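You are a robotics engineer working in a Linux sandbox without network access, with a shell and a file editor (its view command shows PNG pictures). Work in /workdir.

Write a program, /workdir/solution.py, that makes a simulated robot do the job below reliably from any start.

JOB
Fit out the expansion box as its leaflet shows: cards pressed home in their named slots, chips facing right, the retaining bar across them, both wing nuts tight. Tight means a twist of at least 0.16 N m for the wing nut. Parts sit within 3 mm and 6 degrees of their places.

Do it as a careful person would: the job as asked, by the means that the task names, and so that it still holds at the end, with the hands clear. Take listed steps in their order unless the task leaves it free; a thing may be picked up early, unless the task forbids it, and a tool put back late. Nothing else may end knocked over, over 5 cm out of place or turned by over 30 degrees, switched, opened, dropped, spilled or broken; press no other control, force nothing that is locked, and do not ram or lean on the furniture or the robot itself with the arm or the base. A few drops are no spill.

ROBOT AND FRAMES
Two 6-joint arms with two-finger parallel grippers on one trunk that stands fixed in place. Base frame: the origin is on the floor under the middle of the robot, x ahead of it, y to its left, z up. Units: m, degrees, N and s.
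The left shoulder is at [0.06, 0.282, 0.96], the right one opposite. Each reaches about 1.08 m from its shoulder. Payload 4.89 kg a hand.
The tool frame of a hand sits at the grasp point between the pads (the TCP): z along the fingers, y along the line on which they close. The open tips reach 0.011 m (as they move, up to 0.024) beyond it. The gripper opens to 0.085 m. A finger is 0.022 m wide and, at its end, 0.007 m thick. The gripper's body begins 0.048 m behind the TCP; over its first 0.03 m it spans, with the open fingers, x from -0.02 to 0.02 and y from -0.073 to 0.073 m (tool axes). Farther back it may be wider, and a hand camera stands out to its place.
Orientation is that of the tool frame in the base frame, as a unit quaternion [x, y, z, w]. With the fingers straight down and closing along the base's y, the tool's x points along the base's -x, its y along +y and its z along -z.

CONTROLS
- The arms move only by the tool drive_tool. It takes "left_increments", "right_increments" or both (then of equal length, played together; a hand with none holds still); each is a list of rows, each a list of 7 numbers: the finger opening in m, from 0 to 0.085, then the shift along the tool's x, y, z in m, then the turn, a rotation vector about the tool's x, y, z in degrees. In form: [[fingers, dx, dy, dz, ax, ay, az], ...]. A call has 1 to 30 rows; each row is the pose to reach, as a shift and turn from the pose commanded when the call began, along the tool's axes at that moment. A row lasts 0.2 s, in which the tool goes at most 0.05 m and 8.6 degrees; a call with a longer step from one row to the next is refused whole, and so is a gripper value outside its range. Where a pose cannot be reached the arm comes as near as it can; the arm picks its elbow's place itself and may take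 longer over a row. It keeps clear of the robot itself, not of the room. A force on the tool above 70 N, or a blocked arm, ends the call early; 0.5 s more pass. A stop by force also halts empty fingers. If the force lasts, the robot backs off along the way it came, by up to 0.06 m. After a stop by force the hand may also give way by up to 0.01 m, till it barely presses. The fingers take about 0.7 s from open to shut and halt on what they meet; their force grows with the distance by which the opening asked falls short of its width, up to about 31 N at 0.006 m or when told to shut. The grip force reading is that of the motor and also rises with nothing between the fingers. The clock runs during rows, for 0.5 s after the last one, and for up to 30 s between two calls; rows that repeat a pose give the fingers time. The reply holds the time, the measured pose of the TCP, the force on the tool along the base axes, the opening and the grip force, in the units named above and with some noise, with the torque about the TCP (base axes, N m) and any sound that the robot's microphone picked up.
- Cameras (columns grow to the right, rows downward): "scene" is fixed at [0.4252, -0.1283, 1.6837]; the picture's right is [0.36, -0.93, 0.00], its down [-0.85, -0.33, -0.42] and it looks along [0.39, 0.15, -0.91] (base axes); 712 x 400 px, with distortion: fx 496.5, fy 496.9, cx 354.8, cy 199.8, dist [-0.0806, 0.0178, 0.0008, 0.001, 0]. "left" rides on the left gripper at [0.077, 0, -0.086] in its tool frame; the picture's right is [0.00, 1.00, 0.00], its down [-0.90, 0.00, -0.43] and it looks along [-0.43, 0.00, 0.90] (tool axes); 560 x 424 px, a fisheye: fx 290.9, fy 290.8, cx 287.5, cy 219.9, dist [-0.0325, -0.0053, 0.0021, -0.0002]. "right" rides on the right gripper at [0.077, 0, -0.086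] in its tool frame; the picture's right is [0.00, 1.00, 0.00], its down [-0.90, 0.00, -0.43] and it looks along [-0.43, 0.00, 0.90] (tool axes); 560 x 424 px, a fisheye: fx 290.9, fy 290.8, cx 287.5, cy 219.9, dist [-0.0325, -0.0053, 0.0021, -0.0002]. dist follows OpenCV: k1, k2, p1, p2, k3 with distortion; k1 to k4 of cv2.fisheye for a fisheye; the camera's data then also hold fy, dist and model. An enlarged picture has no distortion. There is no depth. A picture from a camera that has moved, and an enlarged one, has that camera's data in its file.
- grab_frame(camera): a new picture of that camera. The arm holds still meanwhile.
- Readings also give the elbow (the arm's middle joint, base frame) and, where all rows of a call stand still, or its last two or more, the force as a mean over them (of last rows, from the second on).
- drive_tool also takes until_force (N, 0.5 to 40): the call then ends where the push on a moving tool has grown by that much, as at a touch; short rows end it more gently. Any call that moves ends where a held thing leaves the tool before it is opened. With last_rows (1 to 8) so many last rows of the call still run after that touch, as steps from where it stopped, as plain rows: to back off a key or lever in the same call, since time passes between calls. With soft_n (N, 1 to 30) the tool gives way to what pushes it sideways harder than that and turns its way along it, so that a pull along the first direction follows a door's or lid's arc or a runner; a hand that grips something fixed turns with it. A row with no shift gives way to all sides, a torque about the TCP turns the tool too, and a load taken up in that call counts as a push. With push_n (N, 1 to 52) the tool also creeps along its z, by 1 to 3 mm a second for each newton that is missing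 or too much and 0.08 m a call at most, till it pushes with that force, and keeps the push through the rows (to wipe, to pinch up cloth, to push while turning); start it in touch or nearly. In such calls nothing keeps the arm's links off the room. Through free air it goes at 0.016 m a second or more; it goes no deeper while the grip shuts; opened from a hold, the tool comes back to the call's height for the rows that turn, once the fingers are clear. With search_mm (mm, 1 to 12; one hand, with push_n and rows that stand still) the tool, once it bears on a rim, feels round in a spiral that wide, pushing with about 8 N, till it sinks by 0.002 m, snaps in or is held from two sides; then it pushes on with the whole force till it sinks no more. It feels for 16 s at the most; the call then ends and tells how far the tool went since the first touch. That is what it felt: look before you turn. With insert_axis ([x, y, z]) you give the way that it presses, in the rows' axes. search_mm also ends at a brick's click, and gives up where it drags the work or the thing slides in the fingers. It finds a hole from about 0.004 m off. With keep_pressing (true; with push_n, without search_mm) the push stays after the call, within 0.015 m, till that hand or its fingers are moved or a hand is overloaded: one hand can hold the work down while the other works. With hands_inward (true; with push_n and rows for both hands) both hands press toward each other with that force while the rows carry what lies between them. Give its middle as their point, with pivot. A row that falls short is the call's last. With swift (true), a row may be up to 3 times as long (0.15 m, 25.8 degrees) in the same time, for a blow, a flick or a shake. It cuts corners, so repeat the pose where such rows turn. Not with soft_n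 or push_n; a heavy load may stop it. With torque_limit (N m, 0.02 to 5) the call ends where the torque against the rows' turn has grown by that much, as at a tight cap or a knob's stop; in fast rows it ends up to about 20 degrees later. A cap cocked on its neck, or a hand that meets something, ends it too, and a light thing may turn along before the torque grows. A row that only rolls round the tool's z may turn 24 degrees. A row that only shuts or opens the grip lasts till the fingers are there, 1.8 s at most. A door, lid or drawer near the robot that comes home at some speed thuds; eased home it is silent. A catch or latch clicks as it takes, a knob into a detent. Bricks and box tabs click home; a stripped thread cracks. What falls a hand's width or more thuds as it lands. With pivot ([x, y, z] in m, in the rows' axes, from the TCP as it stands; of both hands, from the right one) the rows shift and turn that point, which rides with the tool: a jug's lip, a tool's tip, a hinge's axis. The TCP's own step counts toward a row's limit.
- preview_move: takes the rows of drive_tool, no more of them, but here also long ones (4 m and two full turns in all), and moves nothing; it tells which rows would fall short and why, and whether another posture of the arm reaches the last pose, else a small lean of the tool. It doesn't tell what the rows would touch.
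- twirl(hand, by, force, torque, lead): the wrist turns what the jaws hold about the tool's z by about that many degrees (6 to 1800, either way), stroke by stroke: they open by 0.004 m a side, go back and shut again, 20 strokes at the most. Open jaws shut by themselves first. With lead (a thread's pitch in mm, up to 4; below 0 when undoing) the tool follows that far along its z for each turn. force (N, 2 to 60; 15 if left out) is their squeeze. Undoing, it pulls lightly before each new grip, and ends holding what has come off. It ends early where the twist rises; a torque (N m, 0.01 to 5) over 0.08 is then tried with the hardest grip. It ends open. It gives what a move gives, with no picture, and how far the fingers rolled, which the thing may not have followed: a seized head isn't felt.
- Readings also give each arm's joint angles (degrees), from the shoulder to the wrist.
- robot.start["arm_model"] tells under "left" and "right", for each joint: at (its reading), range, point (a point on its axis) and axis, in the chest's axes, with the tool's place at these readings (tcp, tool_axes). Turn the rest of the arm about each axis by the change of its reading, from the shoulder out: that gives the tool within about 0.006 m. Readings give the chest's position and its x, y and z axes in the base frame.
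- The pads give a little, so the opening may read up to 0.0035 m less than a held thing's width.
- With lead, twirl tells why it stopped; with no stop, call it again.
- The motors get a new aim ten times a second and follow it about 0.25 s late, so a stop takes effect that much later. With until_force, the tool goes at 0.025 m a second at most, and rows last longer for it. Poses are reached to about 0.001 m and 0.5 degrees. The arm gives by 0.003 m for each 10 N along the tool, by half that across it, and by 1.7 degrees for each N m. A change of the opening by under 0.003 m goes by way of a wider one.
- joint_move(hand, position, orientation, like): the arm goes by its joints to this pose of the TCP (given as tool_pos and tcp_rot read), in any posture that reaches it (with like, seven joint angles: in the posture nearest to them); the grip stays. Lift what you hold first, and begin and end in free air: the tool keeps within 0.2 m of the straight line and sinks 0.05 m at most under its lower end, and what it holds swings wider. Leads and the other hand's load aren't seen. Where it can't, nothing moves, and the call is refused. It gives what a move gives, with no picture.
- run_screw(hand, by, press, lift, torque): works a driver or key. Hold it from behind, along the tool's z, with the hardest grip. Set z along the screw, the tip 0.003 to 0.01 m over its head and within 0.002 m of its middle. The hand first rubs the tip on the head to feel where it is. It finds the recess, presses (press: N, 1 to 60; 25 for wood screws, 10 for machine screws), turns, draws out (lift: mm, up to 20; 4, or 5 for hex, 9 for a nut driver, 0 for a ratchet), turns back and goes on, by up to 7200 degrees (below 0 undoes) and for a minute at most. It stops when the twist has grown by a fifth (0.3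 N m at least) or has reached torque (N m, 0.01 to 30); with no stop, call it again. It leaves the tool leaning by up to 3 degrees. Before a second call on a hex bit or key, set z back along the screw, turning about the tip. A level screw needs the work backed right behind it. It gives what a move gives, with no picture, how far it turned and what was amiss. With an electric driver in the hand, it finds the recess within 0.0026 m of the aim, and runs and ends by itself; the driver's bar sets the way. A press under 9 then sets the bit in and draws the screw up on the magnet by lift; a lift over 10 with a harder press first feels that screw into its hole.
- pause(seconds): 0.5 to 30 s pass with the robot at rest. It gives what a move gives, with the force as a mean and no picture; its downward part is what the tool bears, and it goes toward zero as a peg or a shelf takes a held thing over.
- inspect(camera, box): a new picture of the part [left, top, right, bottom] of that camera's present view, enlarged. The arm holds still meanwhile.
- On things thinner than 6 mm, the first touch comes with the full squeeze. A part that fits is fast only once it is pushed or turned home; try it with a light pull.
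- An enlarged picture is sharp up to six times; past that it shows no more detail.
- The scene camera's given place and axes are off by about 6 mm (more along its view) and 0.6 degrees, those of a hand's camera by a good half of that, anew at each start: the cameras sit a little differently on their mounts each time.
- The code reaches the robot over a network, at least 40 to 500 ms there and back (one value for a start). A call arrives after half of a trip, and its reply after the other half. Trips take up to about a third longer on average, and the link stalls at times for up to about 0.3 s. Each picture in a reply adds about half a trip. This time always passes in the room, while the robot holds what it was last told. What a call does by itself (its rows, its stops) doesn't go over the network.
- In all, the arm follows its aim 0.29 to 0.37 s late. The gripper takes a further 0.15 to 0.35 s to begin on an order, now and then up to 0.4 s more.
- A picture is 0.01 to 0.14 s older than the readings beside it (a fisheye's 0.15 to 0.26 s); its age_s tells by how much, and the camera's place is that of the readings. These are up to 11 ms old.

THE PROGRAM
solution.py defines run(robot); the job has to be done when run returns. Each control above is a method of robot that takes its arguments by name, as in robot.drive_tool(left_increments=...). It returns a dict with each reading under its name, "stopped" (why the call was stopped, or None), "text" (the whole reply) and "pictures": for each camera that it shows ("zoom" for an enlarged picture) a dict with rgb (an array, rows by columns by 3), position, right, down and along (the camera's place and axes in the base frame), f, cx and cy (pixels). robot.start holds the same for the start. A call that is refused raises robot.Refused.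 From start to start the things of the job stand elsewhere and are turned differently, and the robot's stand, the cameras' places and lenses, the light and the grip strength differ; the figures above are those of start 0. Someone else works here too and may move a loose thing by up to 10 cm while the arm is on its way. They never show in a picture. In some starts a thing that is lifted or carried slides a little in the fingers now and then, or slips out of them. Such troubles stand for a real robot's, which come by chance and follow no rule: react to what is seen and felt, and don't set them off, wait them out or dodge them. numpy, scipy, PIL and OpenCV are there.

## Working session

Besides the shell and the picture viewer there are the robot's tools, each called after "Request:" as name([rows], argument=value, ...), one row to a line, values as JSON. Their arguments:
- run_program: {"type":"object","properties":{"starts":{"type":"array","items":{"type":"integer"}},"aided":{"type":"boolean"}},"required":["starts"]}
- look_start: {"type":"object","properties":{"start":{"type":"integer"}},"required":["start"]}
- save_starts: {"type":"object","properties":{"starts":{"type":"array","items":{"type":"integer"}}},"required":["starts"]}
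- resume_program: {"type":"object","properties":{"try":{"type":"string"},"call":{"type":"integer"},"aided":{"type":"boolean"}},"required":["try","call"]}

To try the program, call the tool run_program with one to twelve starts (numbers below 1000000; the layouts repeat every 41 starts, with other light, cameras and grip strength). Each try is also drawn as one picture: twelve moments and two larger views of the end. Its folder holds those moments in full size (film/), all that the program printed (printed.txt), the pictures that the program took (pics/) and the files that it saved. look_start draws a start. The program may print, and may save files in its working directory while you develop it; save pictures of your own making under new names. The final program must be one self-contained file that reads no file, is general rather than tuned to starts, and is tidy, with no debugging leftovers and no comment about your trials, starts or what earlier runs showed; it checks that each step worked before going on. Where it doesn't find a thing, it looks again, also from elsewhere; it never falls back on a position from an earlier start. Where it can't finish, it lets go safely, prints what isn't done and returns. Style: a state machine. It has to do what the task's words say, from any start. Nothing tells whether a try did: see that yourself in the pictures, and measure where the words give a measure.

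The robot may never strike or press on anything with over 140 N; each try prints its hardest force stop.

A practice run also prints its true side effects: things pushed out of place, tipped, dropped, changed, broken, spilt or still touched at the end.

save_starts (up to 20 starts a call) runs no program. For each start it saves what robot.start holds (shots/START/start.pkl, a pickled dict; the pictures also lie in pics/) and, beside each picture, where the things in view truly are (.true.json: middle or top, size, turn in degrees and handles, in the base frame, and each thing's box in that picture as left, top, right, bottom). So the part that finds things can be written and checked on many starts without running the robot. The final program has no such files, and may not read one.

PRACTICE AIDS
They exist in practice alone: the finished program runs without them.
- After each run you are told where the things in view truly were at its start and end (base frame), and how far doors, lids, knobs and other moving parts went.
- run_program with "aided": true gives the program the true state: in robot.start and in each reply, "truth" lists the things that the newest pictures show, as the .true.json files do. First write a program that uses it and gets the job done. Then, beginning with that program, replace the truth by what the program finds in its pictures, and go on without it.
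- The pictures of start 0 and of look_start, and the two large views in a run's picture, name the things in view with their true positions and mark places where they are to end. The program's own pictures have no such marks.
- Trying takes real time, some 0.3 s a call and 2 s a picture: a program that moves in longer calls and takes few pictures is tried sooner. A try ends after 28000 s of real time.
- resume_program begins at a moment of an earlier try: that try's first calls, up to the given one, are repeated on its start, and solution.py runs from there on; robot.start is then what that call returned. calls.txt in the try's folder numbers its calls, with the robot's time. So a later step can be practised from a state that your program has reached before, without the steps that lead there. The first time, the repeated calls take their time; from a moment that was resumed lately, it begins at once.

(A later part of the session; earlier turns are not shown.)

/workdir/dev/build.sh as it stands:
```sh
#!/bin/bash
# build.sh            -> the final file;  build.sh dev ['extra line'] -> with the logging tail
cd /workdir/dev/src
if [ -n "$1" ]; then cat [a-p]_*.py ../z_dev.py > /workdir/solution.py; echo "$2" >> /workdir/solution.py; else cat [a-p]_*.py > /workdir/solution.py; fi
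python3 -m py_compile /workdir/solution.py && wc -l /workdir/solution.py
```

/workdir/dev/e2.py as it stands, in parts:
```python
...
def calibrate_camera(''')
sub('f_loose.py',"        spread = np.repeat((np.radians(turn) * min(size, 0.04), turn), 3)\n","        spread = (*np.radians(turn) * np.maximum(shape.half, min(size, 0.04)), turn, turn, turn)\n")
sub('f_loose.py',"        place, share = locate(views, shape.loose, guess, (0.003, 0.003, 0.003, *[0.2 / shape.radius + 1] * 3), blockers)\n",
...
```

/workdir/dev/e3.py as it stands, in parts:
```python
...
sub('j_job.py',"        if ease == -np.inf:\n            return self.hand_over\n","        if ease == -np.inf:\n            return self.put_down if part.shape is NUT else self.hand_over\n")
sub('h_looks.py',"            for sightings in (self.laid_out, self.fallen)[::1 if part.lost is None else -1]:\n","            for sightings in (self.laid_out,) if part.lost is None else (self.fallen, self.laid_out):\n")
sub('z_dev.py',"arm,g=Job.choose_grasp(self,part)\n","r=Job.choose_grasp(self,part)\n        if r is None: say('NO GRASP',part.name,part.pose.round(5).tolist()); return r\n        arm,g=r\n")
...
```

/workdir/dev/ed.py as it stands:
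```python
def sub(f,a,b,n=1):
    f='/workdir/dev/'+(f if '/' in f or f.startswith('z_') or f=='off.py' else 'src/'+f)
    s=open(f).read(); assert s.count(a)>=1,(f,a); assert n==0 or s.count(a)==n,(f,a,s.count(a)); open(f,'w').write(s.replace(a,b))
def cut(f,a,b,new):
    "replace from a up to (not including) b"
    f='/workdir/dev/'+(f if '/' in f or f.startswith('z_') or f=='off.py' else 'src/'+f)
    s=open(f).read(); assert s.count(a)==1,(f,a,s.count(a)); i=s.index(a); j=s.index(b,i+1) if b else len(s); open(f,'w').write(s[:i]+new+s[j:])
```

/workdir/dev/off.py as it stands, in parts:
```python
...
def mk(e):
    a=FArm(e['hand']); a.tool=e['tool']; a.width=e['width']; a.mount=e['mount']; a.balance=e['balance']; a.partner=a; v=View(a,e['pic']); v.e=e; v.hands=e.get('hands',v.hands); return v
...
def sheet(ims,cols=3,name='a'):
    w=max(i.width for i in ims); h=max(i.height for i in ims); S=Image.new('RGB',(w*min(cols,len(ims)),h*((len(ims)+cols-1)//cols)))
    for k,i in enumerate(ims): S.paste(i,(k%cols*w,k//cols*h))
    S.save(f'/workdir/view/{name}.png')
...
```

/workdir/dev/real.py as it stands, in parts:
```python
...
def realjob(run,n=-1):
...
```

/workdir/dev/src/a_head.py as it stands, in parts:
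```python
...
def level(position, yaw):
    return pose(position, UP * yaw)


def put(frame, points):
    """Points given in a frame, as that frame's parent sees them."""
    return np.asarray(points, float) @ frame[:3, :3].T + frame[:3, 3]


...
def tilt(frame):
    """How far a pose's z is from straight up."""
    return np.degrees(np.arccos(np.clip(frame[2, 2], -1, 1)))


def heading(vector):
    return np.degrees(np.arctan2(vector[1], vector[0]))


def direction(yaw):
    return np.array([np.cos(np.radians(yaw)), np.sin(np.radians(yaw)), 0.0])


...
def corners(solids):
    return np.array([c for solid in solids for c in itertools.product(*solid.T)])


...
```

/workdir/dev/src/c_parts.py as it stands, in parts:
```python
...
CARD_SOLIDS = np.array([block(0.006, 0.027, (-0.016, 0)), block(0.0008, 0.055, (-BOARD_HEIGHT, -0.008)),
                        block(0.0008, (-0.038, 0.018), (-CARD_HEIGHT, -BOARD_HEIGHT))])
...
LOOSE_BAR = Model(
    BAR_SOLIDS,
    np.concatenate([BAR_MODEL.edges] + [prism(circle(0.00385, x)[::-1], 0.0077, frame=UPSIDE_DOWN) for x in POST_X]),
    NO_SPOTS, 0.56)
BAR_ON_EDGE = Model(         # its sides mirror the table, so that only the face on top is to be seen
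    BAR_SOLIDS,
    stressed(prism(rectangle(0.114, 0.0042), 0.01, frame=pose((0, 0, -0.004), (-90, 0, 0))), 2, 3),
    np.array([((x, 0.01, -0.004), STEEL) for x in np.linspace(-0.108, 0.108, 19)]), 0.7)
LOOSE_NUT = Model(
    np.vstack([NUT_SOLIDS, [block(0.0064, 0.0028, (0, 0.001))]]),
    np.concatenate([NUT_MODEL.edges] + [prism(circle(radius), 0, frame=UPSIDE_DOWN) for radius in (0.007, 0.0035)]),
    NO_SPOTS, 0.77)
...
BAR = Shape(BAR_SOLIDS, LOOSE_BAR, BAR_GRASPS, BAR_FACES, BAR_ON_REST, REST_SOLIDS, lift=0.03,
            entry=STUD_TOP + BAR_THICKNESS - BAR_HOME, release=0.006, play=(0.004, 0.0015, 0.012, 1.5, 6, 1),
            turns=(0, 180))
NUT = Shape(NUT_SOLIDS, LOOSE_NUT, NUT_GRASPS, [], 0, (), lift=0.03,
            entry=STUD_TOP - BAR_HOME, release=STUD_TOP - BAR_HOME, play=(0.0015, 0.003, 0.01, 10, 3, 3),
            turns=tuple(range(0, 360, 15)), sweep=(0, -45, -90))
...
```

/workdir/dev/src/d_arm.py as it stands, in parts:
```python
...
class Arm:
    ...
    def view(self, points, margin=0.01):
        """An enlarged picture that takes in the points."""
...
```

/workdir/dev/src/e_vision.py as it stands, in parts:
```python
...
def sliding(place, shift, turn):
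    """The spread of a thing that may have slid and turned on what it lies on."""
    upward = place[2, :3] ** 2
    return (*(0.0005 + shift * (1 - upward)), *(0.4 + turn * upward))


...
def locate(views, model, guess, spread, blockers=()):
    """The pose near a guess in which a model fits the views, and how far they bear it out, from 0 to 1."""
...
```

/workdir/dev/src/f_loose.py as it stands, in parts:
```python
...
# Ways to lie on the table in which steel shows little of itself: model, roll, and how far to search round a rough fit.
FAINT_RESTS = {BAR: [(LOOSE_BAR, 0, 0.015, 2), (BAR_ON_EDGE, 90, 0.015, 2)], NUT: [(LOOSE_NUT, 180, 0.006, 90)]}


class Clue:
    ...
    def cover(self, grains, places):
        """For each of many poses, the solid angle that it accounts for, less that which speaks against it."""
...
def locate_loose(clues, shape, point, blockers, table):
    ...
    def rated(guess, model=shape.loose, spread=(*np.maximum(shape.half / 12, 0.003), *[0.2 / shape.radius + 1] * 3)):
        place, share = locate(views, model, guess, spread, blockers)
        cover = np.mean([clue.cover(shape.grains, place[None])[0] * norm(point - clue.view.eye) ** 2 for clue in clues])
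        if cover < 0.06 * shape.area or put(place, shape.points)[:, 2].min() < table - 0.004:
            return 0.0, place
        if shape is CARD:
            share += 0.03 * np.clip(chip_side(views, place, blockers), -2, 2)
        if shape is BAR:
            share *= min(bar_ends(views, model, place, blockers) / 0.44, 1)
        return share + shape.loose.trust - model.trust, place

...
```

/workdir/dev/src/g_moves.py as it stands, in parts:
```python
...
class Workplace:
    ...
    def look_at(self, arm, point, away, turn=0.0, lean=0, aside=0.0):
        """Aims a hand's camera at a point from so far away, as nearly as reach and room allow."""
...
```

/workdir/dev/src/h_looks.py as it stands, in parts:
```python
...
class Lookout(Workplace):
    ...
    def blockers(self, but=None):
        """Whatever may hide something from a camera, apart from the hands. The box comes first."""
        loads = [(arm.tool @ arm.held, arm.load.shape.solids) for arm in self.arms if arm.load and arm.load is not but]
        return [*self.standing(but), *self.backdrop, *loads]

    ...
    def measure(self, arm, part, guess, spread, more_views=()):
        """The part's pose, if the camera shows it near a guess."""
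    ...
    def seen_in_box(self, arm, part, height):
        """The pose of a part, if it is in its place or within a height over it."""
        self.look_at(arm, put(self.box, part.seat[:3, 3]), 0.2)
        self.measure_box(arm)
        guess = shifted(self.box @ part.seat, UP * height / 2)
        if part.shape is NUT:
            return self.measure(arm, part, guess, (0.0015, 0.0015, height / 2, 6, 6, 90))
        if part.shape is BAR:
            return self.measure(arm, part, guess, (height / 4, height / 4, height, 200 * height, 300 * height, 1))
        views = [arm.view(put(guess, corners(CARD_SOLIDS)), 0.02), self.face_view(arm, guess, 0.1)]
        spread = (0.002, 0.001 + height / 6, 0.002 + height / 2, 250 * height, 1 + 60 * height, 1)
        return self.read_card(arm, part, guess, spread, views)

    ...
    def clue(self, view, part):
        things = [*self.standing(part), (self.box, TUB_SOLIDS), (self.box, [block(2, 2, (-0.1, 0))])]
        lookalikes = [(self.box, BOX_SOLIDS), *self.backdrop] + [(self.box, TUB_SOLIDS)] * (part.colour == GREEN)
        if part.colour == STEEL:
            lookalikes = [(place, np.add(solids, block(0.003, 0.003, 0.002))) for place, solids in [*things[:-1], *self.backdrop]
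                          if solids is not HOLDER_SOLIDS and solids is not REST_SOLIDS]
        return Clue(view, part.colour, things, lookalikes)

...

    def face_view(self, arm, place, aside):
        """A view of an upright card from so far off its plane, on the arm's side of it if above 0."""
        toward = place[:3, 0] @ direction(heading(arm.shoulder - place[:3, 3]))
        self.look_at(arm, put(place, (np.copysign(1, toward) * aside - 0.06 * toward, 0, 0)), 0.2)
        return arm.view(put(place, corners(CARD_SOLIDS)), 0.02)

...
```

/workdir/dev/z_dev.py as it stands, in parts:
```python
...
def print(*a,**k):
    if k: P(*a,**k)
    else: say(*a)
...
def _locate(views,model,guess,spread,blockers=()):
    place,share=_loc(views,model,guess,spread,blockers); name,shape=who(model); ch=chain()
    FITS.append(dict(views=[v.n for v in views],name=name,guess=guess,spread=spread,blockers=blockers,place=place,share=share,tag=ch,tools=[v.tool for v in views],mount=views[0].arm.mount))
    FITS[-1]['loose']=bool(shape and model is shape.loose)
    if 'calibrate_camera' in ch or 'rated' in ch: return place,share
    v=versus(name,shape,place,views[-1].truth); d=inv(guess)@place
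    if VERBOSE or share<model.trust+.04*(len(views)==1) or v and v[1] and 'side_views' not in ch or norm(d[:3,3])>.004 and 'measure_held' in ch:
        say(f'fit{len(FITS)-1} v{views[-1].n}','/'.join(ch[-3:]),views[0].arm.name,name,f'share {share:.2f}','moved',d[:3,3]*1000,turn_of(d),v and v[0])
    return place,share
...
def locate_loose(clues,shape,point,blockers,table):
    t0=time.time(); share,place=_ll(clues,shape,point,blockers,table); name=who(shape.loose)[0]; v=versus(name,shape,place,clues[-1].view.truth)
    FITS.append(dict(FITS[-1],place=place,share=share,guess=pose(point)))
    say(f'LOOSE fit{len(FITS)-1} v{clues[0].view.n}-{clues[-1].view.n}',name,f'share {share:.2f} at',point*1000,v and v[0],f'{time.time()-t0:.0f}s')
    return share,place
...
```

View /workdir/view/a.png

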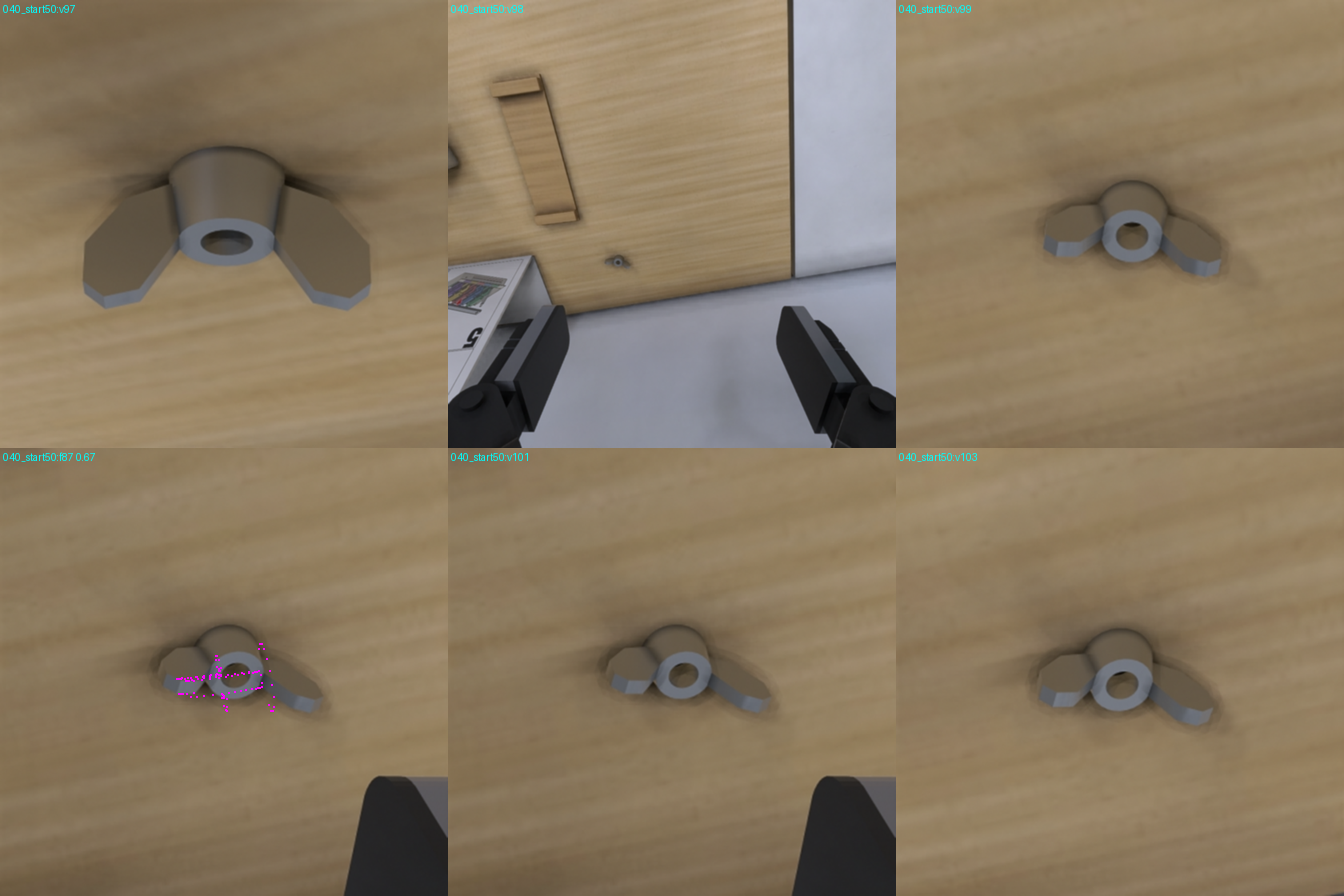

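```bash
cd /workdir/dev; cp -r src old/src_041; cat > e15.py <<'E'
from ed import *
sub('f_loose.py','''FAINT_RESTS = {BAR: [(LOOSE_BAR, 0, 0.015, 2), (BAR_ON_EDGE, 90, 0.015, 2)], NUT: [(LOOSE_NUT, 180, 0.006, 90)]}''',
'''FAINT_RESTS = {BAR: [(LOOSE_BAR, 0, 0.015, 2), (BAR_ON_EDGE, 90, 0.015, 2)],
               NUT: [(LOOSE_NUT, 0, 0.006, 90), (LOOSE_NUT, 180, 0.006, 90)]}''')
sub('h_looks.py','''        if part.shape is BAR:
            return self.measure(arm, part, guess, (height / 4, height / 4, height, 200 * height, 300 * height, 1))
        views = [arm.view(put(guess, corners(CARD_SOLIDS)), 0.02), self.face_view(arm, guess, 0.1)]
''','''        views = [arm.view(put(guess, part.shape.points), 0.02)]
        if part.shape is BAR:
            self.look_across(arm, guess @ level((0, 0, 0), 90), 0.08, 0.24)
            spread = (height / 4, height / 4, height, 200 * height, 300 * height, 1)
            return self.measure(arm, part, guess, spread, views)
        views.append(self.face_view(arm, guess, 0.1))
''')
sub('h_looks.py','''    def face_view(self, arm, place, aside):
        """A view of an upright card from so far off its plane, on the arm's side of it if above 0."""
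        toward = place[:3, 0] @ direction(heading(arm.shoulder - place[:3, 3]))
        self.look_at(arm, put(place, (np.copysign(1, toward) * aside - 0.06 * toward, 0, 0)), 0.2)
        return''','''    def look_across(self, arm, place, aside, away):
        """Looks at a pose from so far along its x, on the arm's side of it if above 0."""
        toward = place[:3, 0] @ direction(heading(arm.shoulder - place[:3, 3]))
        self.look_at(arm, put(place, (np.copysign(1, toward) * aside - 0.06 * toward, 0, 0)), away)

    def face_view(self, arm, place, aside):
        """A view of an upright card from so far off its plane."""
        self.look_across(arm, place, aside, 0.2)
        return''')
E
python e15.py; sed -i "s/if 'calibrate_camera' in ch or 'rated' in ch: return place,share/if 'calibrate_camera' in ch or 'rated' in ch or ch[-1]=='measure_offered': return place,share/" z_dev.py
cat t24.py | head -30; cat real.py | head -30
```

```text
from real import *
L,F=load('035_start16'); j,_=realjob('035_start16',160)
for p in j.parts[:5]: p.seated=True
p=j.parts[5]; p.pose=None; B=j.blockers(p)
P=level((.8087,.0952,.7497),2.5)@pose(turn=(90,0,0))@pose(-BAR.middle)
top=replace(LOOSE_BAR,edges=LOOSE_BAR.edges[(LOOSE_BAR.edges[:,2:]@P[2,:3]).max(1)>.9])
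ims=[]
for ns in([83,84,85],[86,87],[89,90,91],[96,97,98],[114,115,116]):
    vs=[mk(L[n]) for n in ns]
    for m in(LOOSE_BAR,top):
        Q,s=locate(vs,m,P,sliding(P,.006,2),B); print(ns,round(s,2),round(bar_ends(vs,Q,B),2),(put(Q,BAR.middle)*1000).round(1),round(tilt(Q)))
    for v in vs[:3]:
        e=visible(v,LOOSE_BAR,Q,B)
        if len(e)<2 or len(ims)>5: continue
        ok=np.array([(lambda r:len(r) and abs(r[0])<.0005)(find_edges(v,e[k:k+1],Q,.0007)(Q)) for k in range(len(e))],bool)
        im=draw(v,put(Q,e[~ok,0]),2,f'{ok.sum()}/{len(e)}',col='red'); draw(v,put(Q,e[ok,0]),2,col='lime',im=im)
        c=v.pixels(put(Q,[BAR.middle]))[0]*2; ims.append(im.crop((c[0]-250,c[1]-350,c[0]+250,c[1]+350)))
sheet(ims,3)
from off import *
def realjob(run,n=-1):
    "a Job rebuilt from a log: box, fence; parts from the truth"
    L,F=load(run); import lay
    j=Job(types.SimpleNamespace(start=lay.start(0))); e=L[n]; j.box=e['box']
    lv=[x for x in L if 'leaflet_views' in x['tag']][:3]; last={x['hand']:x for x in L}
    vs=[mk(dict(x,mount=last[x['hand']]['mount'])) for x in lv]; j.fence_off([vs[1],vs[0],vs[2]])
    for a in j.arms: a.calibrated=True
    T=lay.layout(int(run.split('start')[1])%41); j.T=T
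    nuts=list(T['wing nut'])
    for p in j.parts:
        t=nuts.pop() if p.shape is NUT else T[p.name][0]
        p.pose=p.origin=tpose(t,p.shape)
        if len(p.shape.stand): j.stands.append((p.pose,p.shape.stand))
    return j,L
```

```bash
cd /workdir/dev; sed -i 's/guess @ level((0, 0, 0), 90), 0.08, 0.24)/guess @ level((0, 0, 0), 90), 0.12, 0.23)/' src/h_looks.py; cat > t44.py <<'E'
from real import *
j,L=realjob('040_start50',99)
for p in j.parts[:7]: p.seated=True
p=j.parts[7]; p.pose=None
vs=[mk(L[n]) for n in (99,100,101)]
t0=time.time()
s,P=locate_loose([j.clue(v,p) for v in vs],NUT,np.array([.9742,.1658,.7404]),j.blockers(p),j.table)
print(s,P[:3,3],tilt(P),time.time()-t0)
E
python t44.py
```

```text
0.6561085972850678 [0.9718 0.1724 0.7507] 85.40141859803774 12.988016605377197
```

```bash
cd /workdir/dev; cat >> t44.py <<'E'
T=level((.972,.168,.74),-115); cl=[j.clue(v,p) for v in vs]; B=j.blockers(p); point=np.array([.9742,.1658,.7404])
Q,s=locate(vs,LOOSE_NUT,T,(.003,.003,.003,5,5,5),B); print(s,Q[:3,3],tilt(Q),np.mean([c.cover(NUT.grains,Q[None])[0]*norm(point-c.view.eye)**2 for c in cl])/NUT.area)
g=level((*put(P,NUT.middle)[:2],j.table),heading(P[:3,0]))
Q,s=locate(vs,LOOSE_NUT,g,sliding(g,.006,90),B); print(s,Q[:3,3],tilt(Q),heading(Q[:3,0]))
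sheet([Image.fromarray(np.uint8((c.support+.6)/1.6*255)) for c in cl])
E
python t44.py; cat src/f_find.py | sed -n 1,95p
```

```text
0.6561085972850678 [0.9718 0.1724 0.7507] 85.40141859803774 12.474654912948608
0.9627659574468085 [0.9711 0.168  0.7409] 0.3552244927118471 -0.08480422029980182
0.9601063829787234 [0.9714 0.168  0.7403] 0.021800821020331245 -114.51322887190143


# --------------------------------------------------------------------------------- finding things

def places_at(points, yaws, rest=np.eye(4)):
    """A pose, turned by each of the yaws and set at each of the points."""
    places = np.tile([level((0, 0, 0), yaw) @ rest for yaw in yaws], (len(points), 1, 1, 1))
    places[:, :, :3, 3] += np.reshape(points, (-1, 1, 3))
    return places.reshape(-1, 4, 4)


def seeds(view, colour, height, spacing, blockers=()):
    """Points at a height, spaced on a grid, where the view shows a colour."""
    rows, columns = np.nonzero(likeness(view.tints, colour, 0.6) > 0.55)
    points = view.at_height(np.c_[columns, rows], height)
    points = points[norm(points - view.eye, axis=1) < 0.9]
    points = points[np.unique(np.round(points[:, :2] / spacing) @ (1, 10000), return_index=True)[1]]
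    return points[view.shows(points, blockers)] if len(points) else points


def hunt(view, model, places, spread, count=3):
    """Of many poses, the few that fit best and lie apart, each refined. Returns (misfit, pose), best first."""
    tolerance = 1.5 * spread[0]
    if len(model.spots):
        places = places[np.argsort(misfit(view, (), model.spots, places, tolerance))[:6000]]
    costs = misfit(view, model.edges, model.spots, places, tolerance)
    found = []
    while len(found) < count and len(places):
        near = norm(places[:, :3, 3] - places[costs.argmin(), :3, 3], axis=1) < 0.02
        best, fits = narrow_down([(view, model.edges, model.spots)], places[near], spread, tolerance)
        found.append((fits[0], best[0]))
        places, costs = places[~near], costs[~near]
    return sorted(found, key=RANK)


def hunt_box(view, before=None):
    """Tries the box wherever its green board may show, and around where it stood before."""
    points = seeds(view, GREEN, TABLE_HEIGHT + MAIN_BOARD, 0.006)
    places = places_at(points, range(0, 360, 5), pose((0.018, 0, -MAIN_BOARD)))
    if before is not None:
        grid = [(x, y, 0) for x, y in itertools.product(np.linspace(-0.06, 0.06, 21), repeat=2)]
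        places = np.concatenate([places, before @ places_at(grid, range(-30, 31, 4))])
    return hunt(view, BOX, places, (0.004, 0.004, 0.004, 0, 0, 3))


def hunt_card(view, card, table, blockers):
    points = seeds(view, card.spots[0, 1], table + CARD_IN_HOLDER, 0.004, blockers)
    return hunt(view, card, places_at(points, range(0, 180, 6), pose((0.0045, 0, 0))), (0.003, 0.003, 0.001, 0, 0, 3))


def hunt_bar(view, bar, table, blockers):
    flanks = patch(WOOD, np.linspace(-0.12, 0.12, 9), (-0.02, 0.02), -BAR_THICKNESS)
    points = seeds(view, STEEL, table + BAR_ON_REST, 0.007, blockers)
    return hunt(view, replace(bar, spots=np.concatenate([bar.spots, flanks])), places_at(points, range(0, 180, 3)),
                (0.004, 0.004, 0.001, 0, 0, 1.5), 2)


def hunt_specks(view, table, blockers):
    """Small steel things on the wood. Returns (misfit, pose) like the other hunts, but with no turn."""
    steel = np.uint8(likeness(view.tints, STEEL, 0.6) > 0.45)
    count, labels, _, middles = cv2.connectedComponentsWithStats(cv2.dilate(steel, np.ones((5, 5))))
    areas = np.bincount(labels[steel > 0], minlength=count)
    found = []
    for point, area in zip(view.at_height(middles[1:], table + HUB_HEIGHT), areas[1:]):
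        area = area * (norm(point - view.eye) / view.lens["f"]) ** 2
        if 1e-5 < area < 5e-4 and norm(point - view.eye) < 0.8 and view.shows(point[None], blockers)[0]:
            wood = view.match(point + [0.026 * direction(yaw) for yaw in range(0, 360, 15)], WOOD, ())
            found.append((1 - wood.sum() / 24 * min(area / 6e-5, 1), pose(point - UP * HUB_HEIGHT)))
    return sorted(found, key=RANK)[:4]


def hunt_nut(view, nut, point):
    grid = [point + (x, y, 0) for x, y in itertools.product(np.linspace(-0.018, 0.018, 19), repeat=2)]
    return hunt(view, nut, places_at(grid, range(0, 180, 10)), (0.0012, 0.0012, 0, 0, 0, 5), 1)


def triangulate(views):
    """Points in space for the corners that the first view shares with the others."""
    greys = [cv2.cvtColor(view.lens["rgb"], cv2.COLOR_RGB2GRAY) for view in views]
    tracks = [cv2.goodFeaturesToTrack(greys[0], 2000, 0.005, 4)[:, 0]]
    rough = views[0].eye + 0.45 * views[0].rays(tracks[0])
    for view, grey in zip(views[1:], greys[1:]):
        tracks.append(cv2.calcOpticalFlowPyrLK(greys[0], grey, tracks[0], np.float32(view.pixels(rough)),
                                               winSize=(13, 13), maxLevel=2, flags=cv2.OPTFLOW_USE_INITIAL_FLOW)[0])
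    rays = [view.rays(track) for view, track in zip(views, tracks)]
    across = [np.eye(3) - ray[:, :, None] * ray[:, None] for ray in rays]
    points = (inv(sum(across) + 1e-9 * np.eye(3)) @ sum(a @ view.eye for a, view in zip(across, views))[..., None])[..., 0]
    misses = np.max([norm(view.pixels(points) - track, axis=1) for view, track in zip(views, tracks)], axis=0)
    return points[(misses < 0.7) & views[0].shows(points)]


def find_leaflet(views, box):
    """The leaflet's pose (origin under its middle, z up, y away from the robot), its half width, and
    its top edge (how far back, how high); None if the views show no board that stands up."""
    points = triangulate(views) - box[:3, 3]
```

```bash
cd /workdir/dev; cat > e15.py <<'E'
from ed import *
sub('f_loose.py','''        if cover < 0.06 * shape.area or put(place, shape.points)[:, 2].min() < table - 0.004:
''','''        plain = cover > 0.06 * shape.area or shape is NUT and share > 0.88
        if not plain or put(place, shape.points)[:, 2].min() < table - 0.004:
''')
E
python e15.py; python t44.py | head -1; ./build.sh dev 'CAP=2400'
```

```text
0.9627659574468086 [0.9714 0.168  0.7403] 0.022634801326473764 15.908758878707886
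2395 /workdir/solution.py
```

Request:
run_program(starts=[58,59,60,61,62,63,64,66,67,70,71,53], aided=true)

```text
start 58: the program ran to its end; ended at 1241 s after 670 calls; force stops 0; side effects: none; picture: runs/041_start58/film.png
truly, at the start (base frame, m): expansion box middle [0.494, -0.524, 0.8], turned -127.0 degrees; retaining bar middle [0.649, -0.353, 0.759], turned -42.0 degrees; memory card middle [0.251, -0.693, 0.788], turned -125.0 degrees; video card middle [0.315, -0.603, 0.788], turned 55.0 degrees; sound card middle [0.23, -0.722, 0.788], turned -125.0 degrees; disk card middle [0.292, -0.634, 0.788], turned -125.0 degrees; printer card middle [0.273, -0.662, 0.788], turned 55.0 degrees; wing nut middle [0.742, -0.206, 0.748], turned -49.0 degrees; wing nut middle [0.779, -0.3, 0.748], turned -116.0 degrees; stick shaft middle [-0.075, -0.993, 0.788], turned -135.0 degrees; card holder middle [0.272, -0.663, 0.752], turned -125.0 degrees; folded club t-shirt middle [0.721, 0.11, 0.771], turned -134.0 degrees; gate plate middle [-0.103, -0.964, 0.761], turned -135.0 degrees; parts rest middle [-0.091, -0.977, 0.749], turned -135.0 degrees
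truly, at the end (base frame, m): expansion box middle [0.494, -0.524, 0.8], turned -127.0 degrees; retaining bar middle [0.501, -0.529, 0.849], turned -127.0 degrees; memory card middle [0.545, -0.472, 0.801], turned -127.0 degrees; video card middle [0.523, -0.501, 0.801], turned -127.0 degrees; sound card middle [0.501, -0.529, 0.801], turned -127.0 degrees; disk card middle [0.479, -0.558, 0.801], turned -127.0 degrees; printer card middle [0.457, -0.587, 0.801], turned -127.0 degrees; wing nut middle [0.564, -0.447, 0.861], turned -152.0 degrees; wing nut middle [0.438, -0.612, 0.861], turned -171.0 degrees; card holder middle [0.272, -0.663, 0.752], turned -125.0 degrees; stick shaft middle [-0.075, -0.993, 0.788], turned -135.0 degrees
1 troubles; left: [] [1241.2, 670] 103 views 1814s real

start 59: the program ran to its end; ended at 1112 s after 671 calls; force stops 0; side effects: none; picture: runs/041_start59/film.png
truly, at the start (base frame, m): expansion box middle [0.731, 0.088, 0.8], turned -109.0 degrees; retaining bar middle [0.764, 0.286, 0.759], turned 11.0 degrees; memory card middle [0.719, -0.282, 0.788], turned -81.0 degrees; video card middle [0.701, -0.173, 0.788], turned 99.0 degrees; sound card middle [0.724, -0.317, 0.788], turned -81.0 degrees; disk card middle [0.707, -0.211, 0.788], turned -81.0 degrees; printer card middle [0.712, -0.244, 0.788], turned 99.0 degrees; wing nut middle [0.738, 0.412, 0.748], turned 88.0 degrees; wing nut middle [0.863, 0.442, 0.748], turned -79.0 degrees; card holder middle [0.712, -0.245, 0.752], turned -81.0 degrees; stick shaft middle [0.699, -0.655, 0.788], turned -90.0 degrees; microswitch middle [0.533, -0.589, 0.745], turned 70.0 degrees; gate plate middle [0.659, -0.655, 0.761], turned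 -90.0 degrees; parts rest middle [0.677, -0.655, 0.749], turned -90.0 degrees; bar rest middle [0.764, 0.286, 0.747], turned -79.0 degrees; microswitch middle [0.585, -0.651, 0.745], turned 10.0 degrees
truly, at the end (base frame, m): expansion box middle [0.731, 0.089, 0.8], turned -109.0 degrees; retaining bar middle [0.74, 0.086, 0.849], turned 71.0 degrees; memory card middle [0.762, 0.154, 0.801], turned -109.0 degrees; video card middle [0.751, 0.12, 0.801], turned -109.0 degrees; sound card middle [0.739, 0.086, 0.801], turned -109.0 degrees; disk card middle [0.728, 0.052, 0.801], turned -109.0 degrees; printer card middle [0.716, 0.018, 0.801], turned -109.0 degrees; wing nut middle [0.772, 0.184, 0.861], turned 49.0 degrees; wing nut middle [0.706, -0.013, 0.861], turned -162.0 degrees; folded club t-shirt middle [0.482, 0.688, 0.771], turned -89.0 degrees; folded club t-shirt middle [0.485, 0.692, 0.75], turned -91.0 degrees; microswitch middle [0.533, -0.589, 0.745], turned 70.0 degrees; microswitch middle [0.524, -0.658, 0.745], turned -165.0 degrees
0 troubles; left: [] [1112.3, 671] 104 views 1663s real

start 60: the program ran to its end; ended at 1201 s after 726 calls; force stops 0; side effects: none; picture: runs/041_start60/film.png
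truly, at the start (base frame, m): expansion box middle [0.724, -0.086, 0.8], turned -78.0 degrees; retaining bar middle [0.743, 0.105, 0.759], turned -6.0 degrees; memory card middle [0.691, -0.384, 0.788], turned -98.0 degrees; video card middle [0.707, -0.275, 0.788], turned 82.0 degrees; sound card middle [0.686, -0.42, 0.788], turned -98.0 degrees; disk card middle [0.701, -0.313, 0.788], turned -98.0 degrees; printer card middle [0.697, -0.347, 0.788], turned 82.0 degrees; wing nut middle [0.802, 0.225, 0.748], turned 138.0 degrees; wing nut middle [0.908, 0.233, 0.748], turned 15.0 degrees; card holder middle [0.696, -0.348, 0.752], turned -98.0 degrees; microswitch middle [0.533, -0.739, 0.745], turned 70.0 degrees; bar rest middle [0.743, 0.105, 0.747], turned -96.0 degrees; stick shaft middle [0.699, -0.805, 0.788], turned -90.0 degrees; gate plate middle [0.659, -0.805, 0.761], turned -90.0 degrees; microswitch middle [0.586, -0.801, 0.745], turned 10.0 degrees; microswitch middle [0.524, -0.808, 0.745], turned -165.0 degrees
truly, at the end (base frame, m): expansion box middle [0.724, -0.086, 0.8], turned -78.0 degrees; retaining bar middle [0.732, -0.083, 0.849], turned -78.0 degrees; memory card middle [0.717, -0.014, 0.801], turned -78.0 degrees; video card middle [0.725, -0.049, 0.801], turned -78.0 degrees; sound card middle [0.732, -0.084, 0.801], turned -78.0 degrees; disk card middle [0.739, -0.119, 0.801], turned -78.0 degrees; printer card middle [0.746, -0.155, 0.801], turned -78.0 degrees; wing nut middle [0.711, 0.018, 0.861], turned 117.0 degrees; wing nut middle [0.753, -0.186, 0.861], turned 48.0 degrees; folded club t-shirt middle [0.482, 0.538, 0.771], turned -89.0 degrees; folded club t-shirt middle [0.485, 0.542, 0.75], turned -91.0 degrees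; microswitch middle [0.533, -0.739, 0.745], turned 70.0 degrees
1 troubles; left: [] [1201.1, 726] 119 views 1850s real

start 61: the program ran to its end; ended at 1111 s after 629 calls; force stops 0; side effects: none; picture: runs/041_start61/film.png
truly, at the start (base frame, m): expansion box middle [0.684, -0.06, 0.8], turned -93.0 degrees; retaining bar middle [0.74, 0.127, 0.759], turned 4.0 degrees; memory card middle [0.699, -0.406, 0.788], turned -76.0 degrees; video card middle [0.672, -0.3, 0.788], turned 104.0 degrees; sound card middle [0.708, -0.441, 0.788], turned -76.0 degrees; disk card middle [0.681, -0.337, 0.788], turned -76.0 degrees; printer card middle [0.69, -0.369, 0.788], turned 104.0 degrees; wing nut middle [0.699, 0.278, 0.748], turned -3.0 degrees; wing nut middle [0.853, 0.189, 0.748], turned 159.0 degrees; card holder middle [0.69, -0.37, 0.752], turned -76.0 degrees; bar rest middle [0.74, 0.127, 0.747], turned -86.0 degrees; expansion box leaflet middle [0.877, -0.225, 0.889], turned -93.0 degrees; microswitch middle [0.483, -0.739, 0.745], turned 70.0 degrees; stick shaft middle [0.649, -0.805, 0.788], turned -90.0 degrees; gate plate middle [0.609, -0.805, 0.761], turned -90.0 degrees
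truly, at the end (base frame, m): expansion box middle [0.684, -0.06, 0.8], turned -93.0 degrees; retaining bar middle [0.692, -0.06, 0.849], turned 87.0 degrees; memory card middle [0.696, 0.011, 0.801], turned -93.0 degrees; video card middle [0.694, -0.025, 0.801], turned -93.0 degrees; sound card middle [0.692, -0.06, 0.801], turned -93.0 degrees; disk card middle [0.69, -0.096, 0.801], turned -94.0 degrees; printer card middle [0.688, -0.133, 0.801], turned -93.0 degrees; wing nut middle [0.686, -0.164, 0.861], turned -134.0 degrees; wing nut middle [0.698, 0.043, 0.861], turned 30.0 degrees; folded club t-shirt middle [0.432, 0.538, 0.771], turned -89.0 degrees; folded club t-shirt middle [0.435, 0.542, 0.75], turned -91.0 degrees; microswitch middle [0.483, -0.739, 0.745], turned 70.0 degrees
0 troubles; left: [] [1111.1, 629] 104 views 1684s real

start 62: the program ran to its end; ended at 2467 s after 1257 calls; force stops 0; side effects: xb nut0 on the floor; picture: runs/041_start62/film.png
truly, at the start (base frame, m): expansion box middle [0.735, -0.055, 0.8], turned -74.0 degrees; retaining bar middle [0.739, 0.129, 0.759], turned 9.0 degrees; memory card middle [0.737, -0.349, 0.788], turned -80.0 degrees; video card middle [0.718, -0.24, 0.788], turned 100.0 degrees; sound card middle [0.744, -0.384, 0.788], turned -80.0 degrees; disk card middle [0.725, -0.278, 0.788], turned -80.0 degrees; printer card middle [0.731, -0.311, 0.788], turned 100.0 degrees; wing nut middle [0.639, 0.255, 0.748], turned 124.0 degrees; wing nut middle [0.791, 0.234, 0.748], turned 101.0 degrees; bar rest middle [0.739, 0.129, 0.747], turned -81.0 degrees; card holder middle [0.731, -0.312, 0.752], turned -80.0 degrees; microswitch middle [0.533, -0.689, 0.745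], turned 70.0 degrees; stick shaft middle [0.699, -0.755, 0.788], turned -90.0 degrees; gate plate middle [0.659, -0.755, 0.761], turned -90.0 degrees; microswitch middle [0.586, -0.751, 0.745], turned 10.0 degrees; microswitch middle [0.524, -0.758, 0.745], turned -165.0 degrees
truly, at the end (base frame, m): expansion box middle [0.735, -0.056, 0.8], turned -74.0 degrees; retaining bar middle [0.743, -0.053, 0.849], turned 107.0 degrees; memory card middle [0.723, 0.016, 0.801], turned -73.0 degrees; video card middle [0.733, -0.019, 0.801], turned -74.0 degrees; sound card middle [0.744, -0.053, 0.801], turned -73.0 degrees; disk card middle [0.754, -0.088, 0.801], turned -74.0 degrees; printer card middle [0.764, -0.122, 0.801], turned -74.0 degrees; wing nut middle [0.542, 0.207, 0.008], turned -101.0 degrees; wing nut middle [0.714, 0.047, 0.861], turned 56.0 degrees; expansion box leaflet middle [0.938, -0.045, 0.889], turned -89.0 degrees; bar rest middle [0.739, 0.129, 0.747], turned -81.0 degrees; card holder middle [0.731, -0.312, 0.752], turned -80.0 degrees; folded club t-shirt middle [0.482, 0.588, 0.771], turned -89.0 degrees; folded club t-shirt middle [0.485, 0.592, 0.75], turned -91.0 degrees
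5 troubles; left: ['right wing nut'] [2467.2, 1257] 336 views 3457s real

start 63: the program ran to its end; ended at 1163 s after 642 calls; force stops 0; side effects: none; picture: runs/041_start63/film.png
truly, at the start (base frame, m): expansion box middle [0.495, 0.485, 0.8], turned -51.0 degrees; retaining bar middle [0.35, 0.622, 0.759], turned 72.0 degrees; memory card middle [0.686, 0.249, 0.788], turned -64.0 degrees; video card middle [0.638, 0.348, 0.788], turned 116.0 degrees; sound card middle [0.702, 0.216, 0.788], turned -64.0 degrees; disk card middle [0.655, 0.314, 0.788], turned -64.0 degrees; printer card middle [0.67, 0.283, 0.788], turned 116.0 degrees; wing nut middle [0.237, 0.739, 0.748], turned -142.0 degrees; wing nut middle [0.366, 0.786, 0.748], turned -30.0 degrees; bar rest middle [0.35, 0.622, 0.747], turned -18.0 degrees; card holder middle [0.67, 0.282, 0.752], turned -64.0 degrees; microswitch middle [0.794, -0.111, 0.745], turned 115.0 degrees
truly, at the end (base frame, m): expansion box middle [0.494, 0.485, 0.8], turned -51.0 degrees; retaining bar middle [0.501, 0.49, 0.849], turned -51.0 degrees; memory card middle [0.456, 0.546, 0.801], turned -51.0 degrees; video card middle [0.478, 0.519, 0.801], turned -52.0 degrees; sound card middle [0.501, 0.49, 0.801], turned -51.0 degrees; disk card middle [0.523, 0.462, 0.801], turned -52.0 degrees; printer card middle [0.546, 0.434, 0.801], turned -51.0 degrees; wing nut middle [0.436, 0.572, 0.861], turned 87.0 degrees; wing nut middle [0.566, 0.409, 0.861], turned -121.0 degrees
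0 troubles; left: [] [1162.6, 642] 99 views 1707s real

start 64: the program ran to its end; ended at 953 s after 637 calls; force stops 0; side effects: none; picture: runs/041_start64/film.png
truly, at the start (base frame, m): expansion box middle [0.756, 0.028, 0.8], turned -109.0 degrees; retaining bar middle [0.718, 0.245, 0.759], turned -21.0 degrees; memory card middle [0.768, -0.275, 0.788], turned -86.0 degrees; video card middle [0.761, -0.165, 0.788], turned 94.0 degrees; sound card middle [0.771, -0.311, 0.788], turned -86.0 degrees; disk card middle [0.763, -0.203, 0.788], turned -86.0 degrees; printer card middle [0.766, -0.237, 0.788], turned 94.0 degrees; wing nut middle [0.749, 0.345, 0.748], turned -48.0 degrees; wing nut middle [0.87, 0.276, 0.748], turned 113.0 degrees; card holder middle [0.766, -0.238, 0.752], turned -86.0 degrees; microswitch middle [0.533, -0.64, 0.745], turned 70.0 degrees; bar rest middle [0.718, 0.245, 0.747], turned -111.0 degrees; stick shaft middle [0.699, -0.705, 0.788], turned -90.0 degrees; gate plate middle [0.659, -0.705, 0.761], turned -90.0 degrees; microswitch middle [0.585, -0.701, 0.745], turned 10.0 degrees; parts rest middle [0.677, -0.705, 0.749], turned -90.0 degrees
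truly, at the end (base frame, m): expansion box middle [0.756, 0.028, 0.8], turned -109.0 degrees; retaining bar middle [0.764, 0.025, 0.849], turned -108.0 degrees; memory card middle [0.787, 0.093, 0.801], turned -108.0 degrees; video card middle [0.775, 0.059, 0.801], turned -109.0 degrees; sound card middle [0.764, 0.025, 0.801], turned -108.0 degrees; disk card middle [0.752, -0.009, 0.801], turned -109.0 degrees; printer card middle [0.741, -0.043, 0.801], turned -109.0 degrees; wing nut middle [0.797, 0.124, 0.861], turned -89.0 degrees; wing nut middle [0.731, -0.073, 0.861], turned -150.0 degrees; folded club t-shirt middle [0.482, 0.638, 0.771], turned -89.0 degrees; folded club t-shirt middle [0.485, 0.642, 0.75], turned -91.0 degrees; microswitch middle [0.533, -0.64, 0.745], turned 70.0 degrees
0 troubles; left: [] [952.9, 637] 104 views 1500s real

start 66: the program ran to its end; ended at 1168 s after 699 calls; force stops 0; side effects: none; picture: runs/041_start66/film.png
truly, at the start (base frame, m): expansion box middle [0.819, -0.01, 0.8], turned -75.0 degrees; retaining bar middle [0.807, 0.188, 0.759], turned 9.0 degrees; memory card middle [0.879, -0.303, 0.788], turned -88.0 degrees; video card middle [0.876, -0.193, 0.788], turned 92.0 degrees; sound card middle [0.88, -0.339, 0.788], turned -88.0 degrees; disk card middle [0.877, -0.231, 0.788], turned -88.0 degrees; printer card middle [0.878, -0.265, 0.788], turned 92.0 degrees; wing nut middle [0.742, 0.304, 0.748], turned 116.0 degrees; wing nut middle [0.837, 0.266, 0.748], turned 131.0 degrees; card holder middle [0.878, -0.266, 0.752], turned -88.0 degrees; bar rest middle [0.807, 0.188, 0.747], turned -81.0 degrees
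truly, at the end (base frame, m): expansion box middle [0.819, -0.01, 0.8], turned -75.0 degrees; retaining bar middle [0.826, -0.008, 0.849], turned -75.0 degrees; memory card middle [0.808, 0.061, 0.801], turned -75.0 degrees; video card middle [0.818, 0.027, 0.801], turned -75.0 degrees; sound card middle [0.827, -0.008, 0.801], turned -75.0 degrees; disk card middle [0.836, -0.043, 0.801], turned -75.0 degrees; printer card middle [0.845, -0.078, 0.801], turned -75.0 degrees; wing nut middle [0.853, -0.109, 0.861], turned 65.0 degrees; wing nut middle [0.8, 0.092, 0.861], turned 34.0 degrees; folded club t-shirt middle [0.582, 0.588, 0.771], turned -89.0 degrees; folded club t-shirt middle [0.585, 0.592, 0.75], turned -91.0 degrees
0 troubles; left: [] [1168.2, 699] 116 views 1799s real

start 67: the program ran to its end; ended at 1090 s after 636 calls; force stops 0; side effects: none; picture: runs/041_start67/film.png
truly, at the start (base frame, m): expansion box middle [0.726, -0.015, 0.8], turned -91.0 degrees; retaining bar middle [0.864, 0.219, 0.759], turned 1.0 degrees; memory card middle [0.738, -0.306, 0.788], turned -94.0 degrees; video card middle [0.745, -0.196, 0.788], turned 86.0 degrees; sound card middle [0.735, -0.342, 0.788], turned -94.0 degrees; disk card middle [0.743, -0.234, 0.788], turned -94.0 degrees; printer card middle [0.74, -0.268, 0.788], turned 86.0 degrees; wing nut middle [0.664, 0.296, 0.748], turned -3.0 degrees; wing nut middle [0.751, 0.377, 0.748], turned 24.0 degrees; card holder middle [0.74, -0.269, 0.752], turned -94.0 degrees; expansion box leaflet middle [0.892, -0.05, 0.889], turned -93.0 degrees; bar rest middle [0.864, 0.219, 0.747], turned -89.0 degrees
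truly, at the end (base frame, m): expansion box middle [0.726, -0.015, 0.8], turned -91.0 degrees; retaining bar middle [0.734, -0.016, 0.849], turned -91.0 degrees; memory card middle [0.736, 0.057, 0.801], turned -91.0 degrees; video card middle [0.735, 0.02, 0.801], turned -91.0 degrees; sound card middle [0.734, -0.015, 0.801], turned -91.0 degrees; disk card middle [0.734, -0.051, 0.801], turned -91.0 degrees; printer card middle [0.733, -0.087, 0.801], turned -91.0 degrees; wing nut middle [0.736, 0.089, 0.861], turned -133.0 degrees; wing nut middle [0.732, -0.119, 0.861], turned 20.0 degrees; folded club t-shirt middle [0.482, 0.638, 0.771], turned -89.0 degrees; folded club t-shirt middle [0.485, 0.642, 0.75], turned -91.0 degrees; microswitch middle [0.533, -0.64, 0.745], turned 70.0 degrees
0 troubles; left: [] [1090.0, 636] 104 views 1685s real

start 70: the program ran to its end; ended at 1018 s after 676 calls; force stops 0; side effects: none; picture: runs/041_start70/film.png
truly, at the start (base frame, m): expansion box middle [0.743, 0.076, 0.8], turned -81.0 degrees; retaining bar middle [0.765, 0.265, 0.759], turned 0.0 degrees; memory card middle [0.767, -0.205, 0.788], turned -97.0 degrees; video card middle [0.781, -0.096, 0.788], turned 83.0 degrees; sound card middle [0.762, -0.241, 0.788], turned -97.0 degrees; disk card middle [0.776, -0.134, 0.788], turned -97.0 degrees; printer card middle [0.772, -0.167, 0.788], turned 83.0 degrees; wing nut middle [0.695, 0.377, 0.748], turned 122.0 degrees; wing nut middle [0.782, 0.372, 0.748], turned -62.0 degrees; bar rest middle [0.765, 0.265, 0.747], turned -90.0 degrees; expansion box leaflet middle [0.936, 0.103, 0.889], turned -89.0 degrees; card holder middle [0.771, -0.169, 0.752], turned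 -97.0 degrees
truly, at the end (base frame, m): expansion box middle [0.743, 0.076, 0.8], turned -81.0 degrees; retaining bar middle [0.751, 0.078, 0.849], turned -81.0 degrees; memory card middle [0.74, 0.149, 0.801], turned -81.0 degrees; video card middle [0.745, 0.113, 0.801], turned -81.0 degrees; sound card middle [0.751, 0.077, 0.801], turned -81.0 degrees; disk card middle [0.757, 0.042, 0.801], turned -81.0 degrees; printer card middle [0.763, 0.006, 0.801], turned -80.0 degrees; wing nut middle [0.734, 0.18, 0.861], turned 45.0 degrees; wing nut middle [0.768, -0.025, 0.861], turned -150.0 degrees; microswitch middle [0.533, -0.59, 0.745], turned 70.0 degrees; folded club t-shirt middle [0.482, 0.688, 0.771], turned -89.0 degrees; microswitch middle [0.524, -0.659, 0.745], turned -165.0 degrees
0 troubles; left: [] [1017.7, 676] 108 views 1578s real

start 71: the program ran to its end; ended at 1032 s after 591 calls; force stops 0; side effects: none; picture: runs/041_start71/film.png
truly, at the start (base frame, m): expansion box middle [0.744, 0.114, 0.8], turned -104.0 degrees; retaining bar middle [0.731, 0.346, 0.759], turned 7.0 degrees; memory card middle [0.685, -0.181, 0.788], turned -83.0 degrees; video card middle [0.673, -0.071, 0.788], turned 97.0 degrees; sound card middle [0.689, -0.217, 0.788], turned -83.0 degrees; disk card middle [0.677, -0.109, 0.788], turned -83.0 degrees; printer card middle [0.681, -0.143, 0.788], turned 97.0 degrees; wing nut middle [0.705, 0.461, 0.748], turned 119.0 degrees; wing nut middle [0.912, 0.393, 0.748], turned 33.0 degrees; card holder middle [0.681, -0.144, 0.752], turned -83.0 degrees; bar rest middle [0.731, 0.346, 0.747], turned -83.0 degrees; microswitch middle [0.533, -0.54, 0.745], turned 70.0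 degrees
truly, at the end (base frame, m): expansion box middle [0.743, 0.114, 0.8], turned -104.0 degrees; retaining bar middle [0.751, 0.112, 0.849], turned 76.0 degrees; memory card middle [0.769, 0.182, 0.801], turned -105.0 degrees; video card middle [0.76, 0.147, 0.801], turned -104.0 degrees; sound card middle [0.751, 0.112, 0.801], turned -104.0 degrees; disk card middle [0.742, 0.077, 0.801], turned -105.0 degrees; printer card middle [0.733, 0.043, 0.801], turned -104.0 degrees; wing nut middle [0.777, 0.213, 0.861], turned 35.0 degrees; wing nut middle [0.725, 0.012, 0.861], turned 23.0 degrees; microswitch middle [0.533, -0.54, 0.745], turned 70.0 degrees; folded club t-shirt middle [0.482, 0.738, 0.771], turned -89.0 degrees; microswitch middle [0.524, -0.609, 0.745], turned -165.0 degrees; folded club t-shirt middle [0.485, 0.742, 0.75], turned -91.0 degrees; microswitch middle [0.585, -0.601, 0.745], turned 10.0 degrees; gate plate middle [0.659, -0.605, 0.761], turned -90.0 degrees; stick shaft middle [0.699, -0.605, 0.788], turned -90.0 degrees
0 troubles; left: [] [1031.6, 591] 104 views 1569s real

start 53: the program ran to its end; ended at 1012 s after 664 calls; force stops 0; side effects: none; picture: runs/041_start53/film.png
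truly, at the start (base frame, m): expansion box middle [0.858, -0.084, 0.8], turned -101.0 degrees; retaining bar middle [0.858, 0.107, 0.759], turned -11.0 degrees; memory card middle [0.813, -0.406, 0.788], turned -99.0 degrees; video card middle [0.829, -0.297, 0.788], turned 81.0 degrees; sound card middle [0.807, -0.442, 0.788], turned -99.0 degrees; disk card middle [0.824, -0.335, 0.788], turned -99.0 degrees; printer card middle [0.819, -0.368, 0.788], turned 81.0 degrees; wing nut middle [0.837, 0.265, 0.748], turned -65.0 degrees; wing nut middle [0.889, 0.182, 0.748], turned 58.0 degrees; card holder middle [0.818, -0.37, 0.752], turned -99.0 degrees; bar rest middle [0.858, 0.107, 0.747], turned -101.0 degrees
truly, at the end (base frame, m): expansion box middle [0.857, -0.084, 0.8], turned -101.0 degrees; retaining bar middle [0.866, -0.085, 0.849], turned 79.0 degrees; memory card middle [0.88, -0.015, 0.801], turned -101.0 degrees; video card middle [0.873, -0.05, 0.801], turned -101.0 degrees; sound card middle [0.866, -0.086, 0.801], turned -101.0 degrees; disk card middle [0.859, -0.121, 0.801], turned -101.0 degrees; printer card middle [0.852, -0.156, 0.801], turned -101.0 degrees; wing nut middle [0.845, -0.188, 0.861], turned -126.0 degrees; wing nut middle [0.886, 0.016, 0.861], turned 73.0 degrees; folded club t-shirt middle [0.582, 0.538, 0.771], turned -89.0 degrees; folded club t-shirt middle [0.585, 0.542, 0.75], turned -91.0 degrees
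1 troubles; left: [] [1011.8, 664] 113 views 1616s real
```

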